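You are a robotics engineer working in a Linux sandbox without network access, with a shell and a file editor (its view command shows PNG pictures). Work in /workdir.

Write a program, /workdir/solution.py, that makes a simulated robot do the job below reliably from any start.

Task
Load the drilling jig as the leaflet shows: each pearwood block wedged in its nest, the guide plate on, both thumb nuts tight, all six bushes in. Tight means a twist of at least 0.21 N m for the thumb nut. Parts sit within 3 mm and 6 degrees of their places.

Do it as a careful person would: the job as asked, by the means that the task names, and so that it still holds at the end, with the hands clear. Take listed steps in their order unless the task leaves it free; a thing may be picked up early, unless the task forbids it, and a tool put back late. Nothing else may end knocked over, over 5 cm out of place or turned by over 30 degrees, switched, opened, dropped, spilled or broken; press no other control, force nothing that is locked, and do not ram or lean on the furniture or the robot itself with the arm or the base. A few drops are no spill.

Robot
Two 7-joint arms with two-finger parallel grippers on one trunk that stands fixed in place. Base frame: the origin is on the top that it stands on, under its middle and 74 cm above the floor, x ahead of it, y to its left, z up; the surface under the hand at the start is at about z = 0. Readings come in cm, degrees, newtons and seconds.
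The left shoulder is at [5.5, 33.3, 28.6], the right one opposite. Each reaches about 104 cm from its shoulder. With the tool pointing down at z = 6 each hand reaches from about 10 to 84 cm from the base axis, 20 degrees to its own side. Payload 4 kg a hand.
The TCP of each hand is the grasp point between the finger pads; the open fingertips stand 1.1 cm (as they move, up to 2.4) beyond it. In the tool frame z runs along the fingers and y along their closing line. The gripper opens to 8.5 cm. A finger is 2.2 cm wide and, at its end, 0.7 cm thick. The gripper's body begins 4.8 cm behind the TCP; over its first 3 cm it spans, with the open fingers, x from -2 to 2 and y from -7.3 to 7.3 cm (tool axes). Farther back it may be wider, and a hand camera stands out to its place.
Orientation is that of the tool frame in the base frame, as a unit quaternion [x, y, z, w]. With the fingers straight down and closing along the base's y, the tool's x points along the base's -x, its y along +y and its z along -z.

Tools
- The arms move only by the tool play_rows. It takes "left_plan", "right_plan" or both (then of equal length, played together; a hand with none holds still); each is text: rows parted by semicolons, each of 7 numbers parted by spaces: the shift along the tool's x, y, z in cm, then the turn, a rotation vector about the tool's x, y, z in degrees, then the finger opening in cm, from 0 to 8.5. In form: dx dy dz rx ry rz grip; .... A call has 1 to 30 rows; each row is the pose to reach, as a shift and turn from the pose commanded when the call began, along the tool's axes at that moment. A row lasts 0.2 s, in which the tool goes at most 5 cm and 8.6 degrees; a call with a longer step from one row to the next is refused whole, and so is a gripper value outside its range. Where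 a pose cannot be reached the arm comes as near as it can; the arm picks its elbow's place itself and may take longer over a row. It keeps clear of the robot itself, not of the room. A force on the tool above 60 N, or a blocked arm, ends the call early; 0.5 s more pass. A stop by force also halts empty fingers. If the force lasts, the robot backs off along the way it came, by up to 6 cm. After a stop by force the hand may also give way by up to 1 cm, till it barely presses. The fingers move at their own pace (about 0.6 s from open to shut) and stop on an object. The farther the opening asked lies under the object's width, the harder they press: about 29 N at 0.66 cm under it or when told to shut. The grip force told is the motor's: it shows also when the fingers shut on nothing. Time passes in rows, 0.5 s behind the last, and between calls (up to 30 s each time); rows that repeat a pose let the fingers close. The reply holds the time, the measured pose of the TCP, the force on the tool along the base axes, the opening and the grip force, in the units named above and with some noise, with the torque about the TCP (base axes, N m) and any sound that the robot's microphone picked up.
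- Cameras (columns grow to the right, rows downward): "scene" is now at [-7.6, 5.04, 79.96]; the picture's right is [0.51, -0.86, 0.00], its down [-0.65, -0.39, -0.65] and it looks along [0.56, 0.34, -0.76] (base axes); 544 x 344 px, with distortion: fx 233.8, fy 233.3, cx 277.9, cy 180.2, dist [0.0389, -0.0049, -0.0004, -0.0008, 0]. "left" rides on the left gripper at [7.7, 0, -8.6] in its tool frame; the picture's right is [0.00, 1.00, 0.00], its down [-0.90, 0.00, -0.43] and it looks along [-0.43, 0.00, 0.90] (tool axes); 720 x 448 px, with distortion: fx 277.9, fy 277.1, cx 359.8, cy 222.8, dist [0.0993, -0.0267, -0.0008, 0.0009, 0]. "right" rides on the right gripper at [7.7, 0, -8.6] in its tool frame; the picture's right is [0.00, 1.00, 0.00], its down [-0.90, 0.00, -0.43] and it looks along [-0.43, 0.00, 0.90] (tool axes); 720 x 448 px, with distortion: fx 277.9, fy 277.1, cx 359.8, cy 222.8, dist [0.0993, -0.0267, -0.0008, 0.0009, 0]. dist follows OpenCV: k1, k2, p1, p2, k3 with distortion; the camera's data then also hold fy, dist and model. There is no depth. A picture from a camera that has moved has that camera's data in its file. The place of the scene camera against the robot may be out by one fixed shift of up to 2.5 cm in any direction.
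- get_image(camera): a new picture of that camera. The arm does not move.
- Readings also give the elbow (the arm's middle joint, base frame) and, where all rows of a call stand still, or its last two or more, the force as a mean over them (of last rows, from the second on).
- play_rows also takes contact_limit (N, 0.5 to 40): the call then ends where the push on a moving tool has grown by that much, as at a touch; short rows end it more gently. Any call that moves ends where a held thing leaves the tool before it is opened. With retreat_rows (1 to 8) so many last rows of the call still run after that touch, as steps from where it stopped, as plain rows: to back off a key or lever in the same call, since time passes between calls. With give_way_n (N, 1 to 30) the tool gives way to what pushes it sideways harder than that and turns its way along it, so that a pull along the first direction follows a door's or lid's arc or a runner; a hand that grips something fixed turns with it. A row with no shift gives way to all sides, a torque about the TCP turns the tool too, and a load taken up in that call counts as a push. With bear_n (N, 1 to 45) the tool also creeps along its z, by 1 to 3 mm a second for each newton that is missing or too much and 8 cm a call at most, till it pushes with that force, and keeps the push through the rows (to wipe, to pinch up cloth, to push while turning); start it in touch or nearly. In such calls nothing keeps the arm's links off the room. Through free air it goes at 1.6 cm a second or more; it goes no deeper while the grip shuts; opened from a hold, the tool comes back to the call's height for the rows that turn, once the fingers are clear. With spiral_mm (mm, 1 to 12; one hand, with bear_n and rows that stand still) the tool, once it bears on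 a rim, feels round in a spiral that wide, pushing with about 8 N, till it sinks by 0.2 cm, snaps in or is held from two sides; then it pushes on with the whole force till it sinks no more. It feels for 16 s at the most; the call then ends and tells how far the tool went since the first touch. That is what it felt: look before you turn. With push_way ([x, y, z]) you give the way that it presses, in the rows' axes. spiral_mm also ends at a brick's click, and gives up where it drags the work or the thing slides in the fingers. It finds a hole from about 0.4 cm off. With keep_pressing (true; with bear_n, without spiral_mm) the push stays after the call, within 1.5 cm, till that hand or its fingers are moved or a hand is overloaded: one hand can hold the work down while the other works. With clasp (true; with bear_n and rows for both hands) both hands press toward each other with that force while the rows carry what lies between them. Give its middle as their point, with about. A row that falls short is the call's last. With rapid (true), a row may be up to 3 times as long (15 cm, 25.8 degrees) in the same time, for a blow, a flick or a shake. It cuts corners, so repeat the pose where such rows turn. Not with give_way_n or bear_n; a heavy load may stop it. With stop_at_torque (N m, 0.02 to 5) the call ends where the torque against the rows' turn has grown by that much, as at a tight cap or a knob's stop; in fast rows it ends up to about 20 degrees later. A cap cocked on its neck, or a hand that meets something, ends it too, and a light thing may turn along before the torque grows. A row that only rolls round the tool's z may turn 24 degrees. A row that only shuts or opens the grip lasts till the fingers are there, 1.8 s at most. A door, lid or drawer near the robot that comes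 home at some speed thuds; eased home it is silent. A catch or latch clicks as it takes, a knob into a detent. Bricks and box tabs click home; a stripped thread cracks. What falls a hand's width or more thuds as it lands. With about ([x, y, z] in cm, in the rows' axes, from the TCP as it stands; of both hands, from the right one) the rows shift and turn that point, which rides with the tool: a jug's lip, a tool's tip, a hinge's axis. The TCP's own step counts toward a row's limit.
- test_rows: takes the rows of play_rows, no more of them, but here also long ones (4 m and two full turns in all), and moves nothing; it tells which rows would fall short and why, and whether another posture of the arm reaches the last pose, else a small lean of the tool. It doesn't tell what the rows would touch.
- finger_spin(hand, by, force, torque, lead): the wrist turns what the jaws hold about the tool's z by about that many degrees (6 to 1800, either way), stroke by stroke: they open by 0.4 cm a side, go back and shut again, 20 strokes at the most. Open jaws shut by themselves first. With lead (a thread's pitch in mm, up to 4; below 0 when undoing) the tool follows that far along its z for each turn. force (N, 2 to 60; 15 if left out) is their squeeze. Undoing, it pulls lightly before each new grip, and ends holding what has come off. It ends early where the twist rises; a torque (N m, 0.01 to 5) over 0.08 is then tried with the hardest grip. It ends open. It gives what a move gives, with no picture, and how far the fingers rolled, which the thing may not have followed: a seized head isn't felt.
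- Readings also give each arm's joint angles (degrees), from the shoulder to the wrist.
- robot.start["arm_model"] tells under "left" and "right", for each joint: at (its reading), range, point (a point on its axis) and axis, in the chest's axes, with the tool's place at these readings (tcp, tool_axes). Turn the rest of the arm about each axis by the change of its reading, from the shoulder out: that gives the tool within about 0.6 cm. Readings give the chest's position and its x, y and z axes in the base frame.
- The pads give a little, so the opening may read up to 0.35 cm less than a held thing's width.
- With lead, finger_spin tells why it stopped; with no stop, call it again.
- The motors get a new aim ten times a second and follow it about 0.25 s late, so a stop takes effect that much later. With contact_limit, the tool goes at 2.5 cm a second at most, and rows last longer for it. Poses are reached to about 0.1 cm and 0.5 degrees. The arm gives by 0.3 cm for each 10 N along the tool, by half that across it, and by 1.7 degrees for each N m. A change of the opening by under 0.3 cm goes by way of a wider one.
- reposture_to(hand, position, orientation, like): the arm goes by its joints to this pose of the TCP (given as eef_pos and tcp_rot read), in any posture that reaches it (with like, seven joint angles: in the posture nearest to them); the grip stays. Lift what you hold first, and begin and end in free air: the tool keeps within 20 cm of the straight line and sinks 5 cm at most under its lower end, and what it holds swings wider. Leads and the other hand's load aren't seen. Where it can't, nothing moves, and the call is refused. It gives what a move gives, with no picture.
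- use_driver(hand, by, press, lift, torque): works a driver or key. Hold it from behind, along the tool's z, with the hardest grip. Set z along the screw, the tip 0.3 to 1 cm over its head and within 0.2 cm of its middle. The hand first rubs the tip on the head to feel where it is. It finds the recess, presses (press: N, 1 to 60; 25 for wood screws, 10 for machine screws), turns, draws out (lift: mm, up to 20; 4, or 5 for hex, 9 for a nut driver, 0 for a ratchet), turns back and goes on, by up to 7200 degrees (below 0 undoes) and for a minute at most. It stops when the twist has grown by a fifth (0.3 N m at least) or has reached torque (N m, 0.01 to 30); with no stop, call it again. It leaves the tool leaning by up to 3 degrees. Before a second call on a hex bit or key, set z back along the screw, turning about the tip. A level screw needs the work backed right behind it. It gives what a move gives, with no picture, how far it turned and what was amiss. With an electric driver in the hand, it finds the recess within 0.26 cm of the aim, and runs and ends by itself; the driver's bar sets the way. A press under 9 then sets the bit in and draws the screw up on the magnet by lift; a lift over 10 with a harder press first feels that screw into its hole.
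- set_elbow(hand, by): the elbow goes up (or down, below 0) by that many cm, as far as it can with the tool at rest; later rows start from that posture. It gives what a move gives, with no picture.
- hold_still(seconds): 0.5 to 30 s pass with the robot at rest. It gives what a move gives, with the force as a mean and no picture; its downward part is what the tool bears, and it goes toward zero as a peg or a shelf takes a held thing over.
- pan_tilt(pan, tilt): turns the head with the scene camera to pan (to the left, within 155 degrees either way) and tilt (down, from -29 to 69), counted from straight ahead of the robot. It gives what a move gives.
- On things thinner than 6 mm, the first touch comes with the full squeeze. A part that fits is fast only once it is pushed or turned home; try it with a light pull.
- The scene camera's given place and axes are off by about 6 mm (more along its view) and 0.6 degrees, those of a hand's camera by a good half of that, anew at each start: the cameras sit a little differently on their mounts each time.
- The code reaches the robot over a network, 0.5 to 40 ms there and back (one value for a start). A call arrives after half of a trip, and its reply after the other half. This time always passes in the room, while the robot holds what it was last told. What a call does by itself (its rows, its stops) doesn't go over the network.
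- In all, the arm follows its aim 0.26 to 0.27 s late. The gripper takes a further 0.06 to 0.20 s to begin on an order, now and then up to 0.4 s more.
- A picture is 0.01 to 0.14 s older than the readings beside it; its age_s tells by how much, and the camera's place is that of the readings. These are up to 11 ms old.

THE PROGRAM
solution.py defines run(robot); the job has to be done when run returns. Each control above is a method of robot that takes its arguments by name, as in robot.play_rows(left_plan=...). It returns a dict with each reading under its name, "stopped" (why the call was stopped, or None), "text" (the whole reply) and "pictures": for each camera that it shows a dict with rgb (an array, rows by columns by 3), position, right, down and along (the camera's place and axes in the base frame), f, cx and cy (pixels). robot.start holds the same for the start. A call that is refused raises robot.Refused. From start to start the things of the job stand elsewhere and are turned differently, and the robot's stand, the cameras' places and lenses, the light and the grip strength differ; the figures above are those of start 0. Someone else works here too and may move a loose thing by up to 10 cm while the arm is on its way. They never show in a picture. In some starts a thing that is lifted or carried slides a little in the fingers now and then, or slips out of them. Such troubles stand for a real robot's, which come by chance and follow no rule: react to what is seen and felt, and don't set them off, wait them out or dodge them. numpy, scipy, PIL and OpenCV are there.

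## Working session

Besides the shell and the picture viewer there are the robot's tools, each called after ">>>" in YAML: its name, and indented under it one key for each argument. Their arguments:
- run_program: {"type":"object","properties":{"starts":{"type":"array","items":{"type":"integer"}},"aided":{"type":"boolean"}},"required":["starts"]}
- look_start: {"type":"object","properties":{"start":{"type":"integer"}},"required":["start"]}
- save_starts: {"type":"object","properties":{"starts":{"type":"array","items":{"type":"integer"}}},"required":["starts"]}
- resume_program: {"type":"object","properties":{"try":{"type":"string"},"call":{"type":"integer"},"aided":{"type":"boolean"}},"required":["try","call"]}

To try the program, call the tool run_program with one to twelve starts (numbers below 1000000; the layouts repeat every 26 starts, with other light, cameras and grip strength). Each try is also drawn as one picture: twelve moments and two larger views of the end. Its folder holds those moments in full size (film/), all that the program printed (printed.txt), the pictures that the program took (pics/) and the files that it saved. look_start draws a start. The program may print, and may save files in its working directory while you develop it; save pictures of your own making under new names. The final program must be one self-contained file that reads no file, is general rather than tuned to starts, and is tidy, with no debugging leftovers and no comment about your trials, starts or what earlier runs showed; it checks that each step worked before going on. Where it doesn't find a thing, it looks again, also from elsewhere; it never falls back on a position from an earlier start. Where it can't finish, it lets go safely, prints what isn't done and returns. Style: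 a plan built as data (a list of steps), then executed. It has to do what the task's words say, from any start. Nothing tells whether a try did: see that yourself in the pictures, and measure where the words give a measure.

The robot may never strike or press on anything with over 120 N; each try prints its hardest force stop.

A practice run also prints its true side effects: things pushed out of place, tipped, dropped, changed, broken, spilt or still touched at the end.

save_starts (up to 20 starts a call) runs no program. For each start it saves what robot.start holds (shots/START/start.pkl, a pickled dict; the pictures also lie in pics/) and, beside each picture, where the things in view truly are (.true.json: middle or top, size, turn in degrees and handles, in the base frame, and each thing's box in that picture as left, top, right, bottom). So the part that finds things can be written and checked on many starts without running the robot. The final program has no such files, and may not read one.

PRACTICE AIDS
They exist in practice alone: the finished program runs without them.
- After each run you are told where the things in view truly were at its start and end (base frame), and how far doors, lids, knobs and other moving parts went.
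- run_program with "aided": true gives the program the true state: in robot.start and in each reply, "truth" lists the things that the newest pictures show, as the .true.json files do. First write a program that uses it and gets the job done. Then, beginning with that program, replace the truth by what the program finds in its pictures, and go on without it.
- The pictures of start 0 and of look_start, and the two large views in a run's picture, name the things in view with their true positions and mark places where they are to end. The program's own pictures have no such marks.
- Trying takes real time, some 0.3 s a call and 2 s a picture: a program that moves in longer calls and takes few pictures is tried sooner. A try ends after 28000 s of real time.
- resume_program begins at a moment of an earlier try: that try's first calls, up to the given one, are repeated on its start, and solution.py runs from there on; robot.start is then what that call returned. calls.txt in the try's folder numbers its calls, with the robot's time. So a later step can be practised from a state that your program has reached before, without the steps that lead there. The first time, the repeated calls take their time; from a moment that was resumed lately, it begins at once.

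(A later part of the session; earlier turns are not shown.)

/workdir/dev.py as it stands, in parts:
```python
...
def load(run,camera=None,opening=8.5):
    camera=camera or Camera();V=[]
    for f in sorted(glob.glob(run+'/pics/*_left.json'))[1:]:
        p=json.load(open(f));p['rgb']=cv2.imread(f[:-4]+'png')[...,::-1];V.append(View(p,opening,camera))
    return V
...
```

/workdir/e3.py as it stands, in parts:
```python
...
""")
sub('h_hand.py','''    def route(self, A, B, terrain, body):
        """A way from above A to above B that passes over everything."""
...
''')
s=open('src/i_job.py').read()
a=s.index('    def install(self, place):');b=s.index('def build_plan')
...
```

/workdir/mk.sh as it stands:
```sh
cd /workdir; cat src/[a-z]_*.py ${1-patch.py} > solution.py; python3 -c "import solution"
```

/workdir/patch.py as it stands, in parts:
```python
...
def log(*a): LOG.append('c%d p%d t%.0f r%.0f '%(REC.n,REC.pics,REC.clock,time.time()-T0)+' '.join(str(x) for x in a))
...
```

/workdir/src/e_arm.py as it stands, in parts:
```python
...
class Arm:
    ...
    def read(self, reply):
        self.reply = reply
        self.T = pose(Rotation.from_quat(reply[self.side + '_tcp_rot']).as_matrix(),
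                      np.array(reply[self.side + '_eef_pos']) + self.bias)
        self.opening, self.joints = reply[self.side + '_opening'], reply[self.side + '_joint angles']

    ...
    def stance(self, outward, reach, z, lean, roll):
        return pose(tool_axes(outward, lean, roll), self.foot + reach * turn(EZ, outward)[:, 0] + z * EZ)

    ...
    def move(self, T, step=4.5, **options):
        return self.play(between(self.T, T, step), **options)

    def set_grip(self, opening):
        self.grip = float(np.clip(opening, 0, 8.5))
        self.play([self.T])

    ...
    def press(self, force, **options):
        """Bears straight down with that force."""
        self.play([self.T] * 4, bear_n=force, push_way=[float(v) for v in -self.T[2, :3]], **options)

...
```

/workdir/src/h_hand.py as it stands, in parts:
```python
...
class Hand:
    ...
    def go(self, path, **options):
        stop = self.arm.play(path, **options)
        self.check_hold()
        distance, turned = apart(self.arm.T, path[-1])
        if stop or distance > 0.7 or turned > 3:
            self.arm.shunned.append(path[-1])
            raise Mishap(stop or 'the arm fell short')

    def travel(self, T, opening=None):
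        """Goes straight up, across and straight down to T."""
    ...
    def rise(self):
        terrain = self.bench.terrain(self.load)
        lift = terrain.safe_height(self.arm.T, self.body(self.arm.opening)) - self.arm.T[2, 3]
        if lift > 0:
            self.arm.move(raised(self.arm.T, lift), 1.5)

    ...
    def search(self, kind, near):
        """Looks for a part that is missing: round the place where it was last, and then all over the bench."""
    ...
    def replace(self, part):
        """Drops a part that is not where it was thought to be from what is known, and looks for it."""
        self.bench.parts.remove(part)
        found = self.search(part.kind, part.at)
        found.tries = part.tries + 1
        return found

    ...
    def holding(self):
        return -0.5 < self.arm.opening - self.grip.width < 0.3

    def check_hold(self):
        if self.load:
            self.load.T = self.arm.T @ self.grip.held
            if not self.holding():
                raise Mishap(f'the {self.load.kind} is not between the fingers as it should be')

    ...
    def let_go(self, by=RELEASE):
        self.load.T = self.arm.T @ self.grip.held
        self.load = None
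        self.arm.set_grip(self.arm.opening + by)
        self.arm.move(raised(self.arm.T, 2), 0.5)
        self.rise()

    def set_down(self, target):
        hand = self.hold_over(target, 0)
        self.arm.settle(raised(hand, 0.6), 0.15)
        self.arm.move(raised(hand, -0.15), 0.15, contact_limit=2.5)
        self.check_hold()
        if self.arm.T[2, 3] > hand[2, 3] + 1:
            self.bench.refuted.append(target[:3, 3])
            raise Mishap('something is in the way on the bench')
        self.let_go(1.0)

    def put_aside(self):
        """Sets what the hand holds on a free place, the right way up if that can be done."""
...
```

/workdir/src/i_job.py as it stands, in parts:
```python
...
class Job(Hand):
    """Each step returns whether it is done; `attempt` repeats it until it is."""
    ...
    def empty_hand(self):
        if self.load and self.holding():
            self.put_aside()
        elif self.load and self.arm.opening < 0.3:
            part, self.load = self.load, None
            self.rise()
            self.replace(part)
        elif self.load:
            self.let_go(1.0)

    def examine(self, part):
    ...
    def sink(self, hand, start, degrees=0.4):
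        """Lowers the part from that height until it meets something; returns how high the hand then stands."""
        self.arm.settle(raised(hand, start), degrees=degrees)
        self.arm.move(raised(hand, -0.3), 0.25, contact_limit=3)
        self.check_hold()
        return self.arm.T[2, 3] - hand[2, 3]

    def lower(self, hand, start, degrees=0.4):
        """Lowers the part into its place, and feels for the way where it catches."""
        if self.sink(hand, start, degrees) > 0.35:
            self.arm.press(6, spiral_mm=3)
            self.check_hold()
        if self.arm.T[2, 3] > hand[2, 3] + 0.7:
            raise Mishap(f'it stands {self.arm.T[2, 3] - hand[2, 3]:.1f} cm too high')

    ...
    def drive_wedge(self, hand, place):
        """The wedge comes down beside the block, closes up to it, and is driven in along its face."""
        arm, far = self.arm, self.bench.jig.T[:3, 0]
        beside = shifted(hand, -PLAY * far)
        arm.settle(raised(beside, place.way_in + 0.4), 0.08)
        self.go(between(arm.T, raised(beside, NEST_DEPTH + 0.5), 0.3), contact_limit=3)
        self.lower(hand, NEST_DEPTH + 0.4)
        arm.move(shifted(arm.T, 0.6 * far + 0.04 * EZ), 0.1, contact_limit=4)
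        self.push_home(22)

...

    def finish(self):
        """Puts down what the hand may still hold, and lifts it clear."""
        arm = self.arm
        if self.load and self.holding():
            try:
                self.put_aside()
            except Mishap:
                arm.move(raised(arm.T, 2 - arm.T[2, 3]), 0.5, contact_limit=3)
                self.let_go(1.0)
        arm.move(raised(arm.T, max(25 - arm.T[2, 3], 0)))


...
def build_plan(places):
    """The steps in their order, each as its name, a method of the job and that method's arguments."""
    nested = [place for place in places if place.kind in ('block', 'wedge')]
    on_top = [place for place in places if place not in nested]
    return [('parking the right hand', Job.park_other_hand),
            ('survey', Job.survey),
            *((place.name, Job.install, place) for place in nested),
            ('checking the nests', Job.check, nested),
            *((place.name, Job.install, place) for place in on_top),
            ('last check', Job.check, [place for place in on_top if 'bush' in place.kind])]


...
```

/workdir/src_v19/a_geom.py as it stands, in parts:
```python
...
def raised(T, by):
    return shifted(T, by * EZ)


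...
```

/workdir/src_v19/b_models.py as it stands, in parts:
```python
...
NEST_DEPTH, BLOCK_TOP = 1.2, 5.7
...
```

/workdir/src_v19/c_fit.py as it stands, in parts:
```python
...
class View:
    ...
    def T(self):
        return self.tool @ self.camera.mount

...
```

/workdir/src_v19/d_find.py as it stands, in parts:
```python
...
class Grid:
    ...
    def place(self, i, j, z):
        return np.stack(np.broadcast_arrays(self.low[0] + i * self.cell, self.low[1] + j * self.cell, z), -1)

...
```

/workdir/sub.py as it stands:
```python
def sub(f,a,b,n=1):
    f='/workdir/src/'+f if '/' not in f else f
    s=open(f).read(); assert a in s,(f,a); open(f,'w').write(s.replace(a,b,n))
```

```bash
cd /workdir && grep -l pull runs/*/log.txt runs/*/printed.txt 2>/dev/null | head; grep -h pull runs/*/log.txt runs/*/printed.txt | sed -E 's/^c[0-9]+ p[0-9]+ t[0-9]+ r[0-9]+//' | head -40; grep -h -o "hear[^']*" runs/028*/log.txt | sort | uniq -c; python3 - <<'E'
import pickle,glob,collections,re
C=collections.Counter()
for d in glob.glob('/workdir/runs/028*'):
    for n,k,r in pickle.load(open(d+'/rec.pkl','rb'))[0]:
        for l in r['text'].split('\n'):
            if re.search('hear|sound|click|thud',l): C[(n,k.get('bear_n'),l[:80])]+=1
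print(C)
E
```

```text
runs/012_start0/log.txt
runs/012_start1/log.txt
runs/012_start2/log.txt
runs/012_start8/log.txt
runs/013_start0/log.txt
runs/013_start12/log.txt
runs/013_start14/log.txt
runs/013_start3/log.txt
runs/008_start23/printed.txt
   pull [(0.01, 6.2), (0.01, 3.1), (0.02, 1.6), (0.04, -0.2)]
   pull [(0.0, 4.6), (0.0, 2.7), (-0.01, 0.0), (0.06, -0.5)]
   pull [(0.0, 3.2), (0.01, 1.5), (0.13, -0.6), (0.24, -0.1)]
   pull [(0.01, 1.7), (0.03, -1.2), (0.13, -1.5), (0.25, -0.6)]
   pull [(0.0, 3.3), (0.01, 1.0), (0.1, -0.3), (0.23, -0.5)]
   pull [(0.0, 2.5), (0.01, 1.1), (0.13, 0.7), (0.23, 0.0)]
   pull [(0.01, 0.5), (0.14, 0.2), (0.29, -1.5), (0.39, -0.8)]
   pull [(0.01, 0.7), (0.11, 0.6), (0.23, -0.4), (0.31, -0.6)]
   pull [(0.01, 2.0), (0.08, -0.1), (0.2, 0.4), (0.3, 0.5)]
   pull [(0.01, 2.1), (0.02, -0.7), (0.08, -0.7), (0.27, -0.6)]
   pull [(0.0, 6.3), (0.0, 2.7), (0.1, -1.0), (0.17, 0.3)]
   pull [(0.0, 0.3), (0.0, -0.3), (0.1, -0.3), (0.31, 0.3)]
   pull [(0.01, -0.1), (0.13, -0.4), (0.25, -0.3), (0.33, -0.7)]
   pull [(0.01, 2.5), (0.02, 0.0), (0.08, -0.8), (0.16, -1.4), (0.32, -0.4)]
   pull [(0.0, 13.7), (0.0, 11.6), (0.0, 9.0), (0.0, 8.4), (0.01, 2.5)]
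   pull [(0.09, -0.3), (0.2, -0.2), (0.4, -0.4), (0.51, 0.3), (0.6, 0.2)]
   pull [(0.0, 10.4), (0.0, 9.1), (0.01, 5.6), (0.01, 3.7), (0.07, -0.6)]
   pull [(0.0, 9.9), (0.01, 3.2), (0.01, 3.5), (0.01, 0.0), (0.1, -0.9)]
   pull [(0.0, 12.1), (0.0, 10.2), (0.0, 7.1), (0.0, 5.2), (0.0, 1.9)]
   pull [(0.01, 5.8), (0.01, 2.7), (0.04, 0.9), (0.11, 0.1), (0.22, -1.0)]
   pull [(0.0, 5.0), (0.0, 0.8), (0.14, 0.0), (0.2, -0.8), (0.3, 0.0)]
   pull [(0.16, -0.6), (0.26, -0.7), (0.34, -1.0), (0.48, -0.3), (0.62, -1.0)]
  pull [30.04 49.22  8.59] [-0.2 -0.5  0.3] [0.01, -0.01, -0.02] 2.39 32.1 []
  pull [30.02 49.2   8.71] [ 0.9 -0.8 -1.6] [0.01, -0.01, 0.0] 2.39 31.6 []
  pull [29.99 49.21  8.82] [ 0.1 -0.1  0.9] [0.05, 0.02, 0.01] 2.39 31.6 []
  pull [30.03 49.24  8.48] [-1.1 -0.2  6. ] [0.05, 0.01, 0.0] 2.39 31.5 []
  pull [30.03 49.24  8.49] [0.5 0.3 1.1] [0.01, 0.01, -0.01] 2.39 32.0 []
  pull [30.04 49.24  8.58] [-0.3 -0.2 -1.1] [0.0, -0.02, 0.01] 2.39 32.1 []
  pull [29.97 49.3   8.7 ] [ 0.6 -1.4 -0.3] [0.0, 0.01, -0.05] 2.39 31.6 []
  pull [29.97 49.3   8.81] [0.6 0.1 0.3] [0.0, 0.01, 0.0] 2.39 32.5 []
  pull [30.05 49.25  8.9 ] [ 0.2 -0.4 -0.1] [0.03, -0.01, 0.03] 2.39 31.4 []
  pull [30.01 49.23  8.99] [-0.9  0.8 -0.2] [0.03, -0.01, 0.01] 2.39 31.8 []
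  pull [29.99 49.22  9.14] [-0.8  0.1  0. ] [0.01, 0.0, 0.03] 2.39 31.5 []
  pull [30.03 49.24  8.48] [-0.5 -0.8 10.7] [0.02, -0.06, -0.02] 2.39 31.4 []
  pull [30.03 49.26  8.48] [ 0.7 -1.   8.2] [0.02, -0.07, -0.06] 2.39 32.0 []
  pull [30.03 49.25  8.48] [-0.1  0.6  8.8] [0.1, -0.01, 0.01] 2.39 32.0 []
  pull [30.02 49.27  8.49] [ 1.5 -0.2  5.8] [0.02, -0.1, -0.05] 2.39 31.6 []
  pull [29.93 49.18  8.48] [-0.2 -0.4  0.2] [0.04, -0.04, 0.01] 2.39 31.8 []
  pull [29.86 49.27  8.58] [-0.5 -0.1 -0.4] [-0.01, 0.05, 0.0] 2.39 31.9 []
  pull [29.85 49.28  8.81] [-0.8 -0.1  1.4] [-0.01, 0.0, 0.04] 2.39 31.8 []
Counter({('play_rows', None, 'heard: thud'): 1})
```

```bash
cd /workdir && cat > e1.py <<'E'
from sub import sub
sub('i_job.py','''    def lower(self, hand, start, degrees=0.4):
        """Lowers the part into its place, and feels for the way where it catches."""
        if self.sink(hand, start, degrees) > 0.35:
            self.arm.press(6, spiral_mm=3)
            self.check_hold()
        if self.arm.T[2, 3] > hand[2, 3] + 0.7:
''','''    def lower(self, hand, start, degrees=0.4, entered=0.35):
        """Lowers the part into its place, and feels for the way if it catches before it has entered that far."""
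        if self.sink(hand, start, degrees) > entered:
            self.arm.press(6, spiral_mm=3)
            self.check_hold()
        if self.arm.T[2, 3] > hand[2, 3] + max(entered, 0.7):
''')
sub('i_job.py','self.lower(hand, NEST_DEPTH + 0.4)\n','self.lower(hand, NEST_DEPTH + 0.4, entered=NEST_DEPTH - 0.25)\n')
sub('i_job.py','''    def finish(self):''','''    def withdraw(self):
        self.travel(self.arm.stance(100, 47, 30, 0, 0))
        return True

    def finish(self):''')
sub('i_job.py','''[place for place in on_top if 'bush' in place.kind])]''','''[place for place in on_top if 'bush' in place.kind]),
            ('withdrawing the hand', Job.withdraw)]''')
E
PYTHONPATH=. python3 e1.py; sh mk.sh; for s in 131 134 135 141; do echo; echo "#### $s"; grep -n -B3 -A9 -E '! (install|attempt)' runs/028_start$s/log.txt | grep -v -E 'picked|load \[-?0.0, -?0.0, -?0.0\] \[-?0.0|! (go|pick_up|grasp)' | sed -E 's/^[0-9]+[-:]//; s/ t[0-9]+ r[0-9]+//; s/, /,/g' | cut -c1-120; done | head -120
```

```text
#### 131
c319 p75 grip wedge lean 0>0 w 1.0 2.2 held [0.0,-0.0,3.42] to [30.3,49.3,5.1]
c329 p76   ! install the wedge is not between the fingers as it should be
c330 p76 search wedge [35.76818584 53.4056233   9.24000225]
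c353 p83 inspect wedge 2 [39.15,56.1,2.0] 0.55 
c353 p83 found [39.15,56.1,2.0]
c353 p83 == wedge 2
c353 p83 == check
c371 p89 sits block 2 True 0.79 333 [-0.05,-0.04,0.06] t1 
c379 p91 inspect wedge 2 [39.16,56.1,2.0] 0.55 
c381 p91 grip wedge lean 0>0 w 1.0 2.2 held [0.0,0.0,3.42] to [30.3,49.3,5.1]
--
c926 p173 grip small bush lean 40>50 w 1.6 2.8 held [0.0,0.0,2.61] to [45.0,31.5,1.1]
c939 p174   ! install the small bush is not between the fingers as it should be
c940 p174 search small bush [44.97705903 31.64201231  4.43876361]
c975 p184 inspect small bush 5 [44.99,33.68,0.8] 0.38 
c975 p184 found [44.99,33.68,0.8]
c976 p184   elbow [-7.5,31.7,-8.4,115.2,7.6,33.6,92.8]
c976 p184 == small bush 4
c995 p189 inspect small bush 5 [44.97,33.68,0.86] 0.44 
c997 p189 grip small bush lean 56>40 w 1.6 2.8 held [-0.3,0.0,2.44] to [45.0,33.5,1.1]
--
c1157 p212 grip large bush lean 30>30 w 3.0 4.2 held [0.3,-0.0,2.17] to [20.5,72.0,1.1]
c1169 p213   ! install the large bush is not between the fingers as it should be
c1170 p213 search large bush [18.84890056 67.57835261  6.73822232]
c1191 p220 inspect large bush 2 [13.07,51.64,1.1] 0.52 
c1191 p220 found [13.07,51.64,1.1]
c1192 p220   elbow [-52.7,21.4,21.4,140.8,-15.5,28.4,-51.4]
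c1192 p220 == large bush 2
c1198 p222 inspect large bush 2 [13.05,51.64,1.1] 0.54 
c1200 p222 grip large bush lean 10>10 w 3.0 4.2 held [0.3,-0.0,2.75] to [33.7,37.6,7.0]

#### 134
c571 p104 grip plate lean 20>20 w 3.8 5.0 held [0.3,0.0,1.41] to [33.7,46.1,6.5]
c578 p105   ! install the plate is not between the fingers as it should be
c579 p105 search plate [22.03580738 46.22031292  4.25163642]
c610 p114 inspect plate 4 [22.29,46.05,1.8] 0.71 
c610 p114 found [22.29,46.05,1.8]
c610 p114 == guide plate
c610 p114 == check
c629 p120 sits block 1 True 0.66 250 [-0.08,0.04,0.11] t1 
c629 p120 sits block 2 True 0.67 260 [-0.07,-0.03,0.1] t0 
c629 p120 sits block 3 True 0.72 248 [-0.05,-0.07,0.13] t1 
c629 p120 sits block 4 True 0.64 287 [-0.05,-0.03,0.13] t1 
--
c885 p156 grip small bush lean 32>20 w 1.6 2.8 held [0.3,0.0,2.18] to [25.0,70.5,1.1]
c895 p157   ! install the small bush is not between the fingers as it should be
c896 p157 search small bush [26.80501704 35.72038203 11.4926224 ]
c932 p167 inspect small bush 5 [19.29,30.94,1.1] 0.41 
c932 p167 found [19.29,30.94,1.1]
c934 p167   elbow [-6.4,23.1,-18.9,142.3,11.7,32.6,22.6]
c934 p167 == small bush 3
c957 p172 inspect small bush 5 [50.01,19.68,1.1] 0.39 
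c959 p172 grip small bush lean 0>0 w 1.6 2.8 held [0.0,0.0,2.69] to [33.7,44.1,7.0]

#### 135
c199 p53 grip block lean 0>0 w 4.5 5.7 held [0.0,0.0,2.45] to [33.1,42.8,4.4]
c202 p54   ! install the block has moved
c203 p54 == block 3
c218 p59 inspect block 0 [15.06,87.51,1.3] 0.58 
c218 p59 search block [15.05658297 87.5098856   1.30001245]
c239 p66 inspect block 2 [17.24,95.66,1.3] 0.56 
c239 p66 found [17.24,95.66,1.3]
c245 p68 inspect block 2 [17.28,95.62,1.3] 0.61 
c247 p68 grip block lean 0>0 w 4.5 5.7 held [0.0,-0.0,2.45] to [33.1,42.8,4.4]
--
c952 p172 grip large bush lean 20>20 w 3.0 4.2 held [0.3,0.0,2.1] to [22.5,71.5,1.1]
c963 p173   ! install the large bush is not between the fingers as it should be
c964 p173 search large bush [12.37466318 47.50486681  3.6499803 ]
c988 p180 inspect large bush 2 [12.72,47.34,1.1] 0.47 
c988 p180 found [12.72,47.34,1.1]
c989 p180   elbow [-77.9,23.8,-16.4,138.4,10.5,35.4,97.4]
c989 p180 == large bush 1
c996 p182 inspect large bush 2 [12.7,47.34,1.1] 0.48 
c998 p182 grip large bush lean 20>20 w 3.0 4.2 held [0.3,-0.0,2.1] to [23.5,71.0,1.1]

#### 141
c125 p40 grip block lean 0>0 w 2.6 3.8 held [0.0,0.0,3.61] to [33.2,64.4,3.4]
c133 p41   ! install the block is not between the fingers as it should be
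c133 p41 let go [9.92,11.71,8.73]
c136 p41 == block 1
c151 p46 inspect block 0 [43.12,76.1,12.18] 0.48 
c151 p46 search block [43.12479021 76.09632129 12.18003977]
c181 p56 inspect block 5 [42.46,75.57,2.25] 0.4 
c181 p56 found [42.46,75.57,2.25]
c196 p61 inspect block 5 [42.43,75.58,2.25] 0.44 
c198 p61 grip block lean 0>0 w 2.6 3.8 held [0.0,0.0,3.61] to [33.2,64.4,3.4]
```

```bash
cd /workdir && python3 - <<'E'
import re,glob,collections,pickle
C=collections.defaultdict(lambda:[0,0]);R=collections.Counter()
for f in sorted(glob.glob('runs/02[0-8]*/log.txt')):
    t=open(f).read()
    if 'INJECT' in t: continue
    cur=None;n=0
    for l in t.split('\n'):
        m=re.search(r'grip (.*?) lean (\d+)>(\d+) .* held \[(.*?), .*?, (.*?)\]',l)
        if m: cur=(m[1],'lean' if max(int(m[2]),int(m[3]))>12 else 'up');C[cur][0]+=1
        if cur and 'not between' in l and 'install' in l: C[cur][1]+=1;cur=None;n+=1
    R[n]+=1
for k in sorted(C): print(k,C[k])
print(R)
L=pickle.load(open('runs/028_start141/rec.pkl','rb'))[0]
for i in range(128,137): n,k,r=L[i];print(i+1,n,r.get('left_eef_pos'),r.get('left_opening'),r.get('left_gripper_force'),r.get('left_contact_force'),r.get('stopped'),[l for l in r['text'].split('\n') if 'hear' in l])
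E
```

```text
('block', 'lean') [14, 0]
('block', 'up') [107, 3]
('large bush', 'lean') [21, 3]
('large bush', 'up') [58, 1]
('nut', 'lean') [7, 0]
('nut', 'up') [63, 3]
('plate', 'lean') [15, 1]
('plate', 'up') [15, 1]
('small bush', 'lean') [40, 4]
('small bush', 'up') [104, 3]
('wedge', 'lean') [16, 0]
('wedge', 'up') [101, 1]
Counter({0: 17, 1: 6, 2: 4, 3: 2})
129 play_rows [43.14, 76.44, 7.17] 3.84 0.0 [0.0, 0.2, 0.1] None []
130 play_rows [43.2, 76.5, 5.91] 3.84 0.1 [-0.5, -0.4, 0.9] None []
131 play_rows [43.19, 76.5, 5.92] 2.61 20.7 [-0.2, 0.1, 0.3] None []
132 play_rows [43.16, 76.45, 8.34] 2.61 20.7 [-0.2, -0.4, -0.2] None []
133 play_rows [43.09, 76.13, 15.84] 1.98 2.1 [-0.3, 0.2, -0.3] None []
134 play_rows [43.08, 76.14, 15.85] 3.06 0.0 [0.4, -0.8, -0.7] None []
135 play_rows [43.04, 76.48, 17.65] 3.06 0.0 [-0.2, -0.2, -0.6] None []
136 play_rows [43.09, 76.49, 18.51] 3.06 0.2 [0.4, 0.9, 0.9] None []
137 test_rows None None None None None []
```

```bash
cd /workdir && python3 - <<'E'
import re,glob,collections,pickle
for f in sorted(glob.glob('runs/02[0-8]*/log.txt')):
    t=open(f).read()
    if 'INJECT' in t: continue
    L=pickle.load(open(f[:-7]+'rec.pkl','rb'))[0]
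    cur=None;last=''
    for l in t.split('\n'):
        m=re.search(r'inspect .*? \d (\[.*?\])',l)
        if m: last=m[1]
        m=re.search(r'^c(\d+).*grip (.*?) lean (\d+)>(\d+) .* held (\[.*?\])',l)
        if m: cur=(m,last)
        if cur and 'not between' in l and 'install' in l:
            m=cur[0];c=int(l.split()[0][1:])
            print(f[5:-8],m[2],m[3],m[4],m[5].replace(' ',''),cur[1].replace(' ',''),' '.join('%.1f/%.2f/%.0f'%(r['left_eef_pos'][2],r['left_opening'],r['left_gripper_force']) for n,k,r in L[int(m[1]):c] if n=='play_rows' and k['left_plan'].endswith(' 0.000')));cur=None
E
```

```text
023_start17 small bush 0 0 [0.0,-0.0,2.69] [44.83,26.69,1.1] 3.9/1.60/28 6.4/1.60/29 13.6/1.60/29 13.7/0.02/23
023_start17 small bush 10 60 [0.0,0.0,2.46] [41.06,41.4,1.09] 3.9/0.00/19
023_start18 nut 0 0 [-0.0,0.0,1.98] [27.36,19.46,2.55] 4.6/0.00/20
023_start20 block 0 0 [0.0,0.0,3.61] [24.19,74.99,2.25] 5.8/2.61/25 8.4/2.61/25 15.4/2.61/24 15.4/2.61/25 9.8/2.61/25 8.7/1.97/3 8.4/0.01/18
023_start7 plate 10 10 [0.0,0.0,1.97] [22.23,46.0,1.73] 3.6/3.80/43 6.2/3.80/43 12.2/3.80/43 12.0/0.01/31
023_start7 large bush 20 20 [0.3,-0.0,2.1] [17.2,22.43,1.1] 3.2/2.96/43 5.7/2.96/43 8.7/2.96/43 8.6/0.00/32
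023_start9 block 0 0 [-0.0,0.0,3.61] [42.98,66.81,2.25] 6.0/2.62/28 8.5/2.62/28 15.7/0.00/22
023_start9 nut 0 0 [0.0,0.0,1.98] [36.71,18.33,3.0] 5.0/2.74/28 7.6/2.74/28 12.3/0.01/23
024_start17 large bush 0 0 [0.0,-0.0,2.61] [24.97,70.41,1.1] 3.8/2.96/29 6.3/0.01/18
026_start104 small bush 0 0 [-0.9,0.0,1.54] [24.78,51.28,1.1] 2.7/1.59/42 5.2/1.59/42 8.7/1.59/42 8.8/0.00/32
026_start104 small bush 25 25 [0.0,-0.08,2.21] [26.71,67.73,0.8] 3.3/1.13/42
026_start104 small bush 0 0 [-0.0,0.0,2.69] [13.99,73.97,1.1] 3.8/1.55/41 6.4/0.00/34
026_start128 nut 0 0 [0.0,-0.0,1.98] [33.87,59.97,7.8] 9.8/2.67/20 11.8/2.59/20 14.4/2.59/20 17.6/2.59/20 12.3/2.59/20 12.3/2.59/20 12.0/2.59/20 11.9/2.59/20 12.1/2.59/20 11.6/0.01/10
028_start131 wedge 0 0 [0.0,-0.0,3.42] [46.19,61.77,2.0] 5.5/1.00/39 7.9/1.00/39 12.9/1.00/39 12.7/0.00/28
028_start131 small bush 40 50 [0.0,0.0,2.61] [24.48,28.67,0.79] 2.8/1.56/39 5.3/1.56/39 12.3/1.56/39 12.2/1.56/39 6.2/0.00/31
028_start131 large bush 30 30 [0.3,-0.0,2.17] [9.8,43.31,1.1] 3.2/2.97/39 5.7/2.97/38 8.8/2.97/39 8.9/0.00/28
028_start134 plate 20 20 [0.3,0.0,1.41] [22.08,46.08,1.79] 3.1/3.81/21 5.6/0.00/17
028_start134 small bush 32 20 [0.3,0.0,2.18] [14.77,30.2,1.29] 3.3/1.55/21 5.8/1.55/21 13.3/1.55/21 13.6/0.02/17
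028_start135 large bush 20 20 [0.3,0.0,2.1] [12.32,47.56,1.1] 3.1/2.93/29 5.7/0.03/21
028_start141 block 0 0 [0.0,0.0,3.61] [43.24,76.46,2.25] 5.9/2.61/21 8.3/2.61/21 15.8/1.98/2
```

```bash
cd /workdir && cat > e1.py <<'E'
from sub import sub
sub('h_hand.py','''    def set_down(self, target):''','''    def set_down_here(self):
        """Goes straight down until something bears what the hand holds, and lets go."""
        self.arm.move(raised(self.arm.T, min(2 - self.arm.T[2, 3], 0)), 0.5, contact_limit=3)
        self.let_go(1.0)

    def set_down(self, target):''')
sub('i_job.py','''        if self.load and self.holding():
            self.put_aside()
        elif self.load and self.arm.opening < 0.3:
            part, self.load = self.load, None
            self.rise()
            self.replace(part)
        elif self.load:
            self.let_go(1.0)
''','''        """Puts down what the hand holds, or looks for what it has lost."""
        if self.load is None:
            return
        self.arm.set_grip(0)
        if self.holding():
            self.put_aside()
        elif self.arm.opening > 0.3:
            self.set_down_here()
        else:
            part, self.load = self.load, None
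            self.rise()
            self.replace(part)
''')
sub('i_job.py','''                arm.move(raised(arm.T, 2 - arm.T[2, 3]), 0.5, contact_limit=3)
                self.let_go(1.0)
''','''                self.set_down_here()
''')
E
PYTHONPATH=. python3 e1.py; sh mk.sh
```

```text
(no output)
```

>>> run_program:
  starts: [136,139,140,143,145,146,148,149]

```text
start 136: the program ran to its end; ended at 1587 s after 955 calls; force stops 0; side effects: none; picture: runs/029_start136/film.png
truly, at the start (base frame, cm): pearwood block middle [20.6, 73.6, 2.3], turned -23.0 degrees; locking wedge middle [47.6, 43.9, 2.0], turned -9.0 degrees; pearwood block middle [41.3, 72.0, 1.3], turned 152.0 degrees; locking wedge middle [42.9, 80.7, 2.0], turned -10.0 degrees; pearwood block middle [46.0, 53.0, 1.3], turned 3.0 degrees; locking wedge middle [24.5, 96.0, 2.0], turned 126.0 degrees; pearwood block middle [30.0, 66.9, 2.3], turned -44.0 degrees; locking wedge middle [40.8, 88.8, 2.0], turned 177.0 degrees; guide plate middle [22.1, 45.9, 1.7], turned -89.0 degrees; small drill bush middle [41.0, 49.4, 1.1], turned -74.0 degrees; small drill bush middle [13.9, 57.9, 1.1], turned -176.0 degrees; small drill bush middle [35.7, 27.8, 1.1], turned 27.0 degrees; small drill bush middle [27.9, 27.5, 1.1], turned 40.0 degrees; large drill bush middle [43.0, 36.6, 1.1], turned 2.0 degrees; large drill bush middle [44.1, 28.7, 1.1], turned -41.0 degrees; thumb nut middle [35.3, 23.2, 2.8], turned -94.0 degrees
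truly, at the end (base frame, cm): pearwood block middle [33.0, 54.5, 3.5], turned -96.0 degrees; locking wedge middle [30.3, 37.4, 3.2], turned -89.0 degrees; pearwood block middle [33.0, 42.8, 4.4], turned 90.0 degrees; locking wedge middle [30.3, 54.6, 3.2], turned -90.0 degrees; pearwood block middle [33.1, 49.2, 4.4], turned 0.0 degrees; locking wedge middle [30.3, 42.8, 5.1], turned 90.0 degrees; pearwood block middle [33.0, 37.5, 3.5], turned 41.0 degrees; locking wedge middle [30.2, 49.3, 5.1], turned -90.0 degrees; guide plate middle [33.8, 46.0, 6.5], turned -90.0 degrees; small drill bush middle [33.8, 44.1, 7.0], turned -89.0 degrees; small drill bush middle [33.8, 50.5, 7.0], turned 138.0 degrees; small drill bush middle [33.7, 41.6, 7.0], turned -149.0 degrees; small drill bush middle [33.8, 48.0, 7.0], turned -154.0 degrees; large drill bush middle [33.8, 54.6, 7.0], turned 47.0 degrees; large drill bush middle [33.7, 37.6, 7.0], turned -8.0 degrees; thumb nut middle [33.8, 32.0, 7.7], turned -104.0 degrees
block 3: the block is not between the fingers as it should be
The jig is loaded.
calls 955 pics 163 clock 1587 real 1897

start 139: the program ran to its end; ended at 1576 s after 892 calls; force stops 0; side effects: none; picture: runs/029_start139/film.png
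truly, at the start (base frame, cm): pearwood block middle [11.4, 70.8, 2.3], turned -24.0 degrees; locking wedge middle [40.3, 74.8, 2.0], turned 106.0 degrees; pearwood block middle [8.7, 92.1, 1.3], turned -47.0 degrees; locking wedge middle [14.9, 86.2, 2.0], turned 57.0 degrees; pearwood block middle [43.9, 50.3, 1.3], turned 166.0 degrees; locking wedge middle [43.9, 81.4, 2.0], turned 60.0 degrees; pearwood block middle [43.1, 66.9, 2.3], turned -27.0 degrees; locking wedge middle [30.0, 61.6, 2.8], turned -104.0 degrees; guide plate middle [22.1, 46.0, 1.7], turned -90.0 degrees; small drill bush middle [6.8, 17.3, 1.1], turned 99.0 degrees; small drill bush middle [50.5, 21.4, 1.1], turned -14.0 degrees; small drill bush middle [41.3, 41.5, 1.1], turned -13.0 degrees; large drill bush middle [45.8, 31.1, 1.1], turned -162.0 degrees; large drill bush middle [11.5, 25.4, 1.1], turned 97.0 degrees; thumb nut middle [28.3, 23.3, 2.6], turned -69.0 degrees; thumb nut middle [36.8, 18.4, 3.0], turned -83.0 degrees
truly, at the end (base frame, cm): pearwood block middle [33.0, 54.5, 3.5], turned 47.0 degrees; locking wedge middle [30.3, 54.6, 3.2], turned 90.0 degrees; pearwood block middle [33.0, 42.8, 4.4], turned 180.0 degrees; locking wedge middle [30.3, 37.5, 3.2], turned -89.0 degrees; pearwood block middle [33.1, 49.2, 4.4], turned 180.0 degrees; locking wedge middle [30.3, 49.3, 5.1], turned 90.0 degrees; pearwood block middle [33.0, 37.5, 3.5], turned 5.0 degrees; locking wedge middle [30.3, 42.8, 5.1], turned -90.0 degrees; guide plate middle [33.7, 46.0, 6.5], turned -90.0 degrees; small drill bush middle [33.7, 47.9, 7.0], turned 75.0 degrees; small drill bush middle [33.7, 44.0, 7.0], turned 174.0 degrees; small drill bush middle [33.7, 41.5, 7.0], turned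 62.0 degrees; large drill bush middle [33.7, 37.5, 7.0], turned -88.0 degrees; large drill bush middle [33.7, 54.5, 7.0], turned -155.0 degrees; thumb nut middle [33.8, 60.0, 7.7], turned -20.0 degrees; thumb nut middle [33.8, 32.0, 7.7], turned -84.0 degrees
The jig is loaded.
calls 892 pics 157 clock 1576 real 1914

start 140: the program ran to its end; ended at 1835 s after 1079 calls; force stops 0; side effects: none; picture: runs/029_start140/film.png
truly, at the start (base frame, cm): pearwood block middle [9.0, 63.4, 2.3], turned 6.0 degrees; locking wedge middle [42.1, 92.0, 2.0], turned -48.0 degrees; pearwood block middle [7.7, 85.1, 1.3], turned 135.0 degrees; locking wedge middle [22.3, 65.1, 2.0], turned 74.0 degrees; pearwood block middle [46.6, 81.1, 1.3], turned -146.0 degrees; locking wedge middle [16.6, 67.9, 2.0], turned 25.0 degrees; pearwood block middle [40.0, 71.4, 2.3], turned -80.0 degrees; locking wedge middle [26.1, 92.1, 2.0], turned 9.0 degrees; guide plate middle [22.1, 46.0, 1.7], turned -90.0 degrees; small drill bush middle [26.7, 46.1, 1.1], turned 109.0 degrees; small drill bush middle [17.0, 32.0, 1.1], turned -17.0 degrees; small drill bush middle [40.3, 29.1, 1.1], turned -6.0 degrees; small drill bush middle [43.0, 19.5, 1.1], turned -133.0 degrees; large drill bush middle [30.1, 32.4, 1.9], turned -176.0 degrees; large drill bush middle [45.5, 29.3, 1.1], turned -172.0 degrees; thumb nut middle [36.7, 23.5, 3.0], turned -90.0 degrees
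truly, at the end (base frame, cm): pearwood block middle [33.1, 54.5, 3.5], turned 161.0 degrees; locking wedge middle [30.3, 37.5, 3.2], turned -90.0 degrees; pearwood block middle [33.0, 49.2, 4.4], turned 90.0 degrees; locking wedge middle [30.3, 54.6, 3.2], turned 90.0 degrees; pearwood block middle [33.0, 42.8, 4.4], turned 180.0 degrees; locking wedge middle [30.3, 49.2, 5.1], turned 90.0 degrees; pearwood block middle [33.0, 37.5, 3.5], turned -176.0 degrees; locking wedge middle [30.3, 42.8, 5.1], turned 90.0 degrees; guide plate middle [33.7, 46.0, 6.5], turned -90.0 degrees; small drill bush middle [33.7, 41.5, 7.0], turned -162.0 degrees; small drill bush middle [33.7, 44.0, 7.0], turned 31.0 degrees; small drill bush middle [33.7, 50.5, 7.0], turned -40.0 degrees; small drill bush middle [33.7, 47.9, 7.0], turned -28.0 degrees; large drill bush middle [33.7, 54.5, 7.0], turned -136.0 degrees; large drill bush middle [33.7, 37.5, 7.0], turned -143.0 degrees; thumb nut middle [33.8, 32.0, 7.7], turned -113.0 degrees
The jig is loaded.
calls 1079 pics 190 clock 1835 real 2117

start 143: the program ran to its end; ended at 1891 s after 1092 calls; force stops 0; side effects: none; picture: runs/029_start143/film.png
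truly, at the start (base frame, cm): pearwood block middle [15.4, 73.7, 2.3], turned 20.0 degrees; locking wedge middle [9.5, 81.0, 2.0], turned -155.0 degrees; pearwood block middle [40.1, 72.3, 1.3], turned -8.0 degrees; pearwood block middle [45.1, 86.1, 1.3], turned 73.0 degrees; locking wedge middle [37.1, 92.5, 2.0], turned 12.0 degrees; pearwood block middle [41.1, 66.3, 2.3], turned -67.0 degrees; locking wedge middle [43.0, 59.1, 2.0], turned 145.0 degrees; guide plate middle [22.1, 46.0, 1.7], turned -90.0 degrees; small drill bush middle [26.7, 28.3, 0.8], turned 180.0 degrees; small drill bush middle [40.2, 30.2, 1.1], turned -164.0 degrees; small drill bush middle [46.7, 18.6, 1.1], turned -8.0 degrees; small drill bush middle [41.1, 19.3, 1.1], turned -58.0 degrees; large drill bush middle [4.9, 18.6, 1.1], turned -16.0 degrees; large drill bush middle [15.9, 33.6, 1.1], turned 146.0 degrees; thumb nut middle [36.7, 23.5, 3.0], turned -90.0 degrees; thumb nut middle [31.7, 18.3, 2.2], turned -81.0 degrees
truly, at the end (base frame, cm): pearwood block middle [33.0, 37.5, 3.5], turned 42.0 degrees; locking wedge middle [30.3, 37.5, 3.2], turned 90.0 degrees; pearwood block middle [33.0, 49.2, 4.4], turned -90.0 degrees; locking wedge middle [30.3, 49.1, 5.1], turned 90.0 degrees; pearwood block middle [33.0, 42.8, 4.4], turned 0.0 degrees; locking wedge middle [30.3, 54.5, 3.2], turned -90.0 degrees; pearwood block middle [33.1, 54.5, 3.5], turned -71.0 degrees; locking wedge middle [30.3, 42.7, 5.1], turned -90.0 degrees; guide plate middle [33.7, 45.9, 6.5], turned -90.0 degrees; small drill bush middle [33.7, 41.5, 7.0], turned 70.0 degrees; small drill bush middle [33.7, 44.0, 7.0], turned -149.0 degrees; small drill bush middle [33.7, 47.9, 7.0], turned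 111.0 degrees; small drill bush middle [33.7, 50.4, 7.0], turned -28.0 degrees; large drill bush middle [33.7, 37.5, 7.0], turned 104.0 degrees; large drill bush middle [33.7, 54.4, 7.0], turned -168.0 degrees; thumb nut middle [33.8, 60.0, 7.7], turned -60.0 degrees
block 4 is not in its place
The jig is loaded.
calls 1092 pics 177 clock 1891 real 2201

start 145: the program ran to its end; ended at 2010 s after 1187 calls; force stops 0; side effects: none; picture: runs/029_start145/film.png
truly, at the start (base frame, cm): pearwood block middle [35.6, 84.1, 2.3], turned 29.0 degrees; locking wedge middle [5.6, 63.7, 2.0], turned 101.0 degrees; pearwood block middle [41.8, 58.8, 1.3], turned 101.0 degrees; locking wedge middle [11.2, 83.4, 2.0], turned -116.0 degrees; pearwood block middle [14.0, 98.6, 1.3], turned 78.0 degrees; locking wedge middle [32.3, 63.2, 2.8], turned -31.0 degrees; pearwood block middle [22.3, 74.0, 2.3], turned -39.0 degrees; locking wedge middle [30.1, 67.1, 2.8], turned 121.0 degrees; guide plate middle [22.1, 51.0, 1.7], turned -90.0 degrees; small drill bush middle [14.4, 17.8, 1.1], turned -123.0 degrees; small drill bush middle [26.4, 47.0, 1.1], turned 45.0 degrees; small drill bush middle [24.9, 18.5, 0.8], turned -1.0 degrees; small drill bush middle [40.2, 45.3, 1.1], turned 70.0 degrees; large drill bush middle [31.1, 38.5, 1.9], turned 153.0 degrees; large drill bush middle [42.9, 39.6, 1.1], turned -76.0 degrees; thumb nut middle [36.7, 28.5, 3.0], turned -90.0 degrees
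truly, at the end (base frame, cm): pearwood block middle [33.0, 42.5, 3.5], turned -90.0 degrees; locking wedge middle [30.3, 47.8, 5.1], turned 90.0 degrees; pearwood block middle [33.1, 54.2, 4.4], turned 90.0 degrees; locking wedge middle [30.3, 42.5, 3.2], turned 91.0 degrees; pearwood block middle [33.0, 47.8, 4.4], turned 90.0 degrees; locking wedge middle [30.3, 59.6, 3.2], turned -90.0 degrees; pearwood block middle [33.1, 59.5, 3.5], turned -20.0 degrees; locking wedge middle [30.3, 54.3, 5.1], turned 90.0 degrees; guide plate middle [33.7, 51.1, 6.5], turned -90.0 degrees; small drill bush middle [14.4, 17.8, 1.1], turned -123.0 degrees; small drill bush middle [33.7, 55.5, 7.0], turned 60.0 degrees; small drill bush middle [24.9, 18.5, 0.8], turned -1.0 degrees; small drill bush middle [51.9, 51.0, 0.8], turned 1.0 degrees; large drill bush middle [47.4, 30.5, 1.1], turned -89.0 degrees; large drill bush middle [42.9, 39.6, 1.1], turned -76.0 degrees; thumb nut middle [33.8, 65.0, 7.7], turned -48.0 degrees
block 3: the block is not between the fingers as it should be
thumb nut 1: the nut is not between the fingers as it should be
small bush 2: the small bush is not between the fingers as it should be
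small bush 2: the small bush cannot be made out
small bush 2: there is no room for the fingers round the small bush
small bush 2: there is no room for the fingers round the small bush
small bush 2: there is no room for the fingers round the small bush
small bush 2: there is no room for the fingers round the small bush
small bush 2: the small bush cannot be made out
small bush 2: the small bush is not between the fingers as it should be
Stopped, since small bush 2 would not go. Not done: small bush 2, small bush 3, small bush 4, large bush 1, large bush 2, last check, withdrawing the hand
calls 1187 pics 258 clock 2010 real 2361

start 146: the program ran to its end; ended at 2168 s after 1274 calls; force stops 0; side effects: none; picture: runs/029_start146/film.png
truly, at the start (base frame, cm): pearwood block middle [10.5, 82.8, 2.3], turned 26.0 degrees; locking wedge middle [20.6, 78.6, 2.0], turned 123.0 degrees; pearwood block middle [41.5, 67.1, 1.3], turned -32.0 degrees; locking wedge middle [12.4, 70.2, 2.0], turned 47.0 degrees; pearwood block middle [9.7, 50.1, 1.3], turned 47.0 degrees; locking wedge middle [30.7, 103.0, 2.0], turned -110.0 degrees; pearwood block middle [33.0, 81.5, 2.3], turned -27.0 degrees; locking wedge middle [18.6, 83.1, 2.0], turned -68.0 degrees; guide plate middle [22.1, 56.0, 1.7], turned -90.0 degrees; small drill bush middle [51.4, 22.0, 1.1], turned 24.0 degrees; small drill bush middle [15.6, 26.3, 1.1], turned 99.0 degrees; small drill bush middle [27.9, 43.8, 1.9], turned 131.0 degrees; small drill bush middle [41.1, 53.1, 1.1], turned 47.0 degrees; large drill bush middle [46.2, 35.7, 1.1], turned -43.0 degrees; large drill bush middle [12.9, 40.1, 1.1], turned 63.0 degrees; thumb nut middle [28.7, 30.2, 2.6], turned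 -94.0 degrees
truly, at the end (base frame, cm): pearwood block middle [33.1, 64.5, 3.5], turned -173.0 degrees; locking wedge middle [30.3, 52.8, 5.1], turned 90.0 degrees; pearwood block middle [33.1, 59.2, 4.4], turned -90.0 degrees; locking wedge middle [30.3, 59.3, 5.1], turned 90.0 degrees; pearwood block middle [33.1, 52.8, 4.4], turned 0.0 degrees; locking wedge middle [30.3, 47.5, 3.2], turned -90.0 degrees; pearwood block middle [33.0, 47.5, 3.5], turned 108.0 degrees; locking wedge middle [30.3, 64.5, 3.2], turned -90.0 degrees; guide plate middle [33.7, 56.0, 6.5], turned -90.0 degrees; small drill bush middle [33.7, 51.5, 7.0], turned 10.0 degrees; small drill bush middle [33.7, 54.0, 7.0], turned 146.0 degrees; small drill bush middle [33.8, 57.9, 7.0], turned 107.0 degrees; large drill bush middle [33.7, 47.4, 7.0], turned 23.0 degrees; large drill bush middle [33.8, 64.5, 7.0], turned 9.0 degrees; thumb nut middle [33.8, 42.0, 7.7], turned -32.0 degrees; holly pipe stem middle [30.9, -31.5, 0.5], turned 9.0 degrees
block 1: the block is not between the fingers as it should be
small bush 1: the small bush is not between the fingers as it should be
small bush 1: the small bush is not between the fingers as it should be
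large bush 2: the large bush is not between the fingers as it should be
The jig is loaded.
calls 1274 pics 237 clock 2168 real 2412

start 148: the program ran to its end; ended at 1820 s after 1066 calls; force stops 0; side effects: none; picture: runs/029_start148/film.png
truly, at the start (base frame, cm): pearwood block middle [16.2, 68.3, 2.3], turned -12.0 degrees; locking wedge middle [19.6, 96.6, 2.0], turned 42.0 degrees; pearwood block middle [45.3, 60.2, 1.3], turned -7.0 degrees; locking wedge middle [41.8, 67.5, 2.0], turned 31.0 degrees; locking wedge middle [35.2, 78.3, 2.0], turned 147.0 degrees; pearwood block middle [32.7, 70.9, 2.3], turned -23.0 degrees; locking wedge middle [11.8, 75.5, 2.0], turned -173.0 degrees; guide plate middle [22.2, 46.2, 1.7], turned -88.0 degrees; small drill bush middle [17.5, 26.8, 0.8], turned 72.0 degrees; small drill bush middle [47.1, 28.0, 1.1], turned -15.0 degrees; small drill bush middle [40.9, 48.2, 1.1], turned -124.0 degrees; small drill bush middle [41.2, 28.1, 1.1], turned 55.0 degrees; large drill bush middle [45.2, 43.5, 1.1], turned -133.0 degrees; large drill bush middle [43.1, 18.8, 1.1], turned 11.0 degrees; thumb nut middle [36.7, 23.5, 3.0], turned -90.0 degrees; thumb nut middle [27.3, 19.5, 2.6], turned -73.0 degrees
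truly, at the end (base frame, cm): pearwood block middle [33.0, 37.5, 3.5], turned 18.0 degrees; locking wedge middle [30.3, 37.4, 3.2], turned -90.0 degrees; pearwood block middle [33.0, 49.2, 4.4], turned 0.0 degrees; locking wedge middle [30.3, 42.6, 5.1], turned 90.0 degrees; pearwood block middle [33.0, 42.8, 4.4], turned 180.0 degrees; locking wedge middle [30.3, 54.6, 3.2], turned 90.0 degrees; pearwood block middle [33.1, 54.5, 3.5], turned 10.0 degrees; locking wedge middle [30.3, 49.2, 5.1], turned -90.0 degrees; guide plate middle [33.8, 46.1, 6.5], turned -90.0 degrees; small drill bush middle [33.8, 41.6, 7.0], turned 165.0 degrees; small drill bush middle [33.8, 44.1, 7.0], turned -3.0 degrees; small drill bush middle [33.8, 48.0, 7.0], turned 161.0 degrees; large drill bush middle [33.8, 54.6, 7.0], turned -99.0 degrees; large drill bush middle [33.8, 37.5, 7.0], turned 63.0 degrees; thumb nut middle [33.8, 32.0, 7.7], turned -97.0 degrees; thumb nut middle [33.8, 60.0, 7.7], turned -39.0 degrees
block 3 is not in its place
small bush 4: the small bush is not between the fingers as it should be
The jig is loaded.
calls 1066 pics 192 clock 1820 real 2197

start 149: the program ran to its end; ended at 1947 s after 1120 calls; force stops 0; side effects: none; picture: runs/029_start149/film.png
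truly, at the start (base frame, cm): pearwood block middle [13.0, 62.1, 2.3], turned 10.0 degrees; locking wedge middle [36.2, 72.6, 2.0], turned 97.0 degrees; pearwood block middle [47.7, 76.1, 1.3], turned -9.0 degrees; locking wedge middle [36.5, 89.3, 2.0], turned -78.0 degrees; pearwood block middle [15.8, 69.6, 1.3], turned 56.0 degrees; locking wedge middle [31.3, 66.2, 0.5], turned 155.0 degrees; pearwood block middle [43.0, 58.6, 2.3], turned -34.0 degrees; locking wedge middle [41.4, 73.9, 2.0], turned 134.0 degrees; guide plate middle [22.1, 46.0, 1.7], turned -90.0 degrees; small drill bush middle [32.0, 33.7, 1.9], turned 108.0 degrees; small drill bush middle [10.5, 47.2, 1.1], turned -86.0 degrees; small drill bush middle [49.4, 15.0, 1.1], turned 112.0 degrees; small drill bush middle [22.0, 13.9, 0.8], turned 179.0 degrees; large drill bush middle [44.0, 30.2, 1.1], turned -70.0 degrees; large drill bush middle [16.7, 21.3, 1.1], turned 158.0 degrees; thumb nut middle [31.5, 18.8, 2.3], turned -97.0 degrees
truly, at the end (base frame, cm): pearwood block middle [33.0, 37.5, 3.5], turned -77.0 degrees; locking wedge middle [30.3, 54.5, 3.2], turned 89.0 degrees; pearwood block middle [33.0, 42.8, 4.4], turned -90.0 degrees; locking wedge middle [30.3, 49.1, 5.1], turned -90.0 degrees; pearwood block middle [33.1, 49.2, 4.4], turned 0.0 degrees; locking wedge middle [30.3, 37.4, 3.2], turned 90.0 degrees; pearwood block middle [33.0, 54.5, 3.5], turned -6.0 degrees; locking wedge middle [30.3, 42.8, 5.1], turned 90.0 degrees; guide plate middle [33.8, 46.0, 6.5], turned -90.0 degrees; small drill bush middle [33.8, 44.0, 7.0], turned -134.0 degrees; small drill bush middle [33.8, 47.9, 7.0], turned -129.0 degrees; small drill bush middle [33.8, 41.5, 7.0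], turned 110.0 degrees; large drill bush middle [33.9, 37.4, 7.0], turned -40.0 degrees; large drill bush middle [33.8, 54.4, 7.0], turned -170.0 degrees; thumb nut middle [33.8, 32.0, 7.7], turned 31.0 degrees; thumb nut middle [33.8, 60.0, 7.7], turned -50.0 degrees
The jig is loaded.
calls 1120 pics 207 clock 1947 real 2280
```

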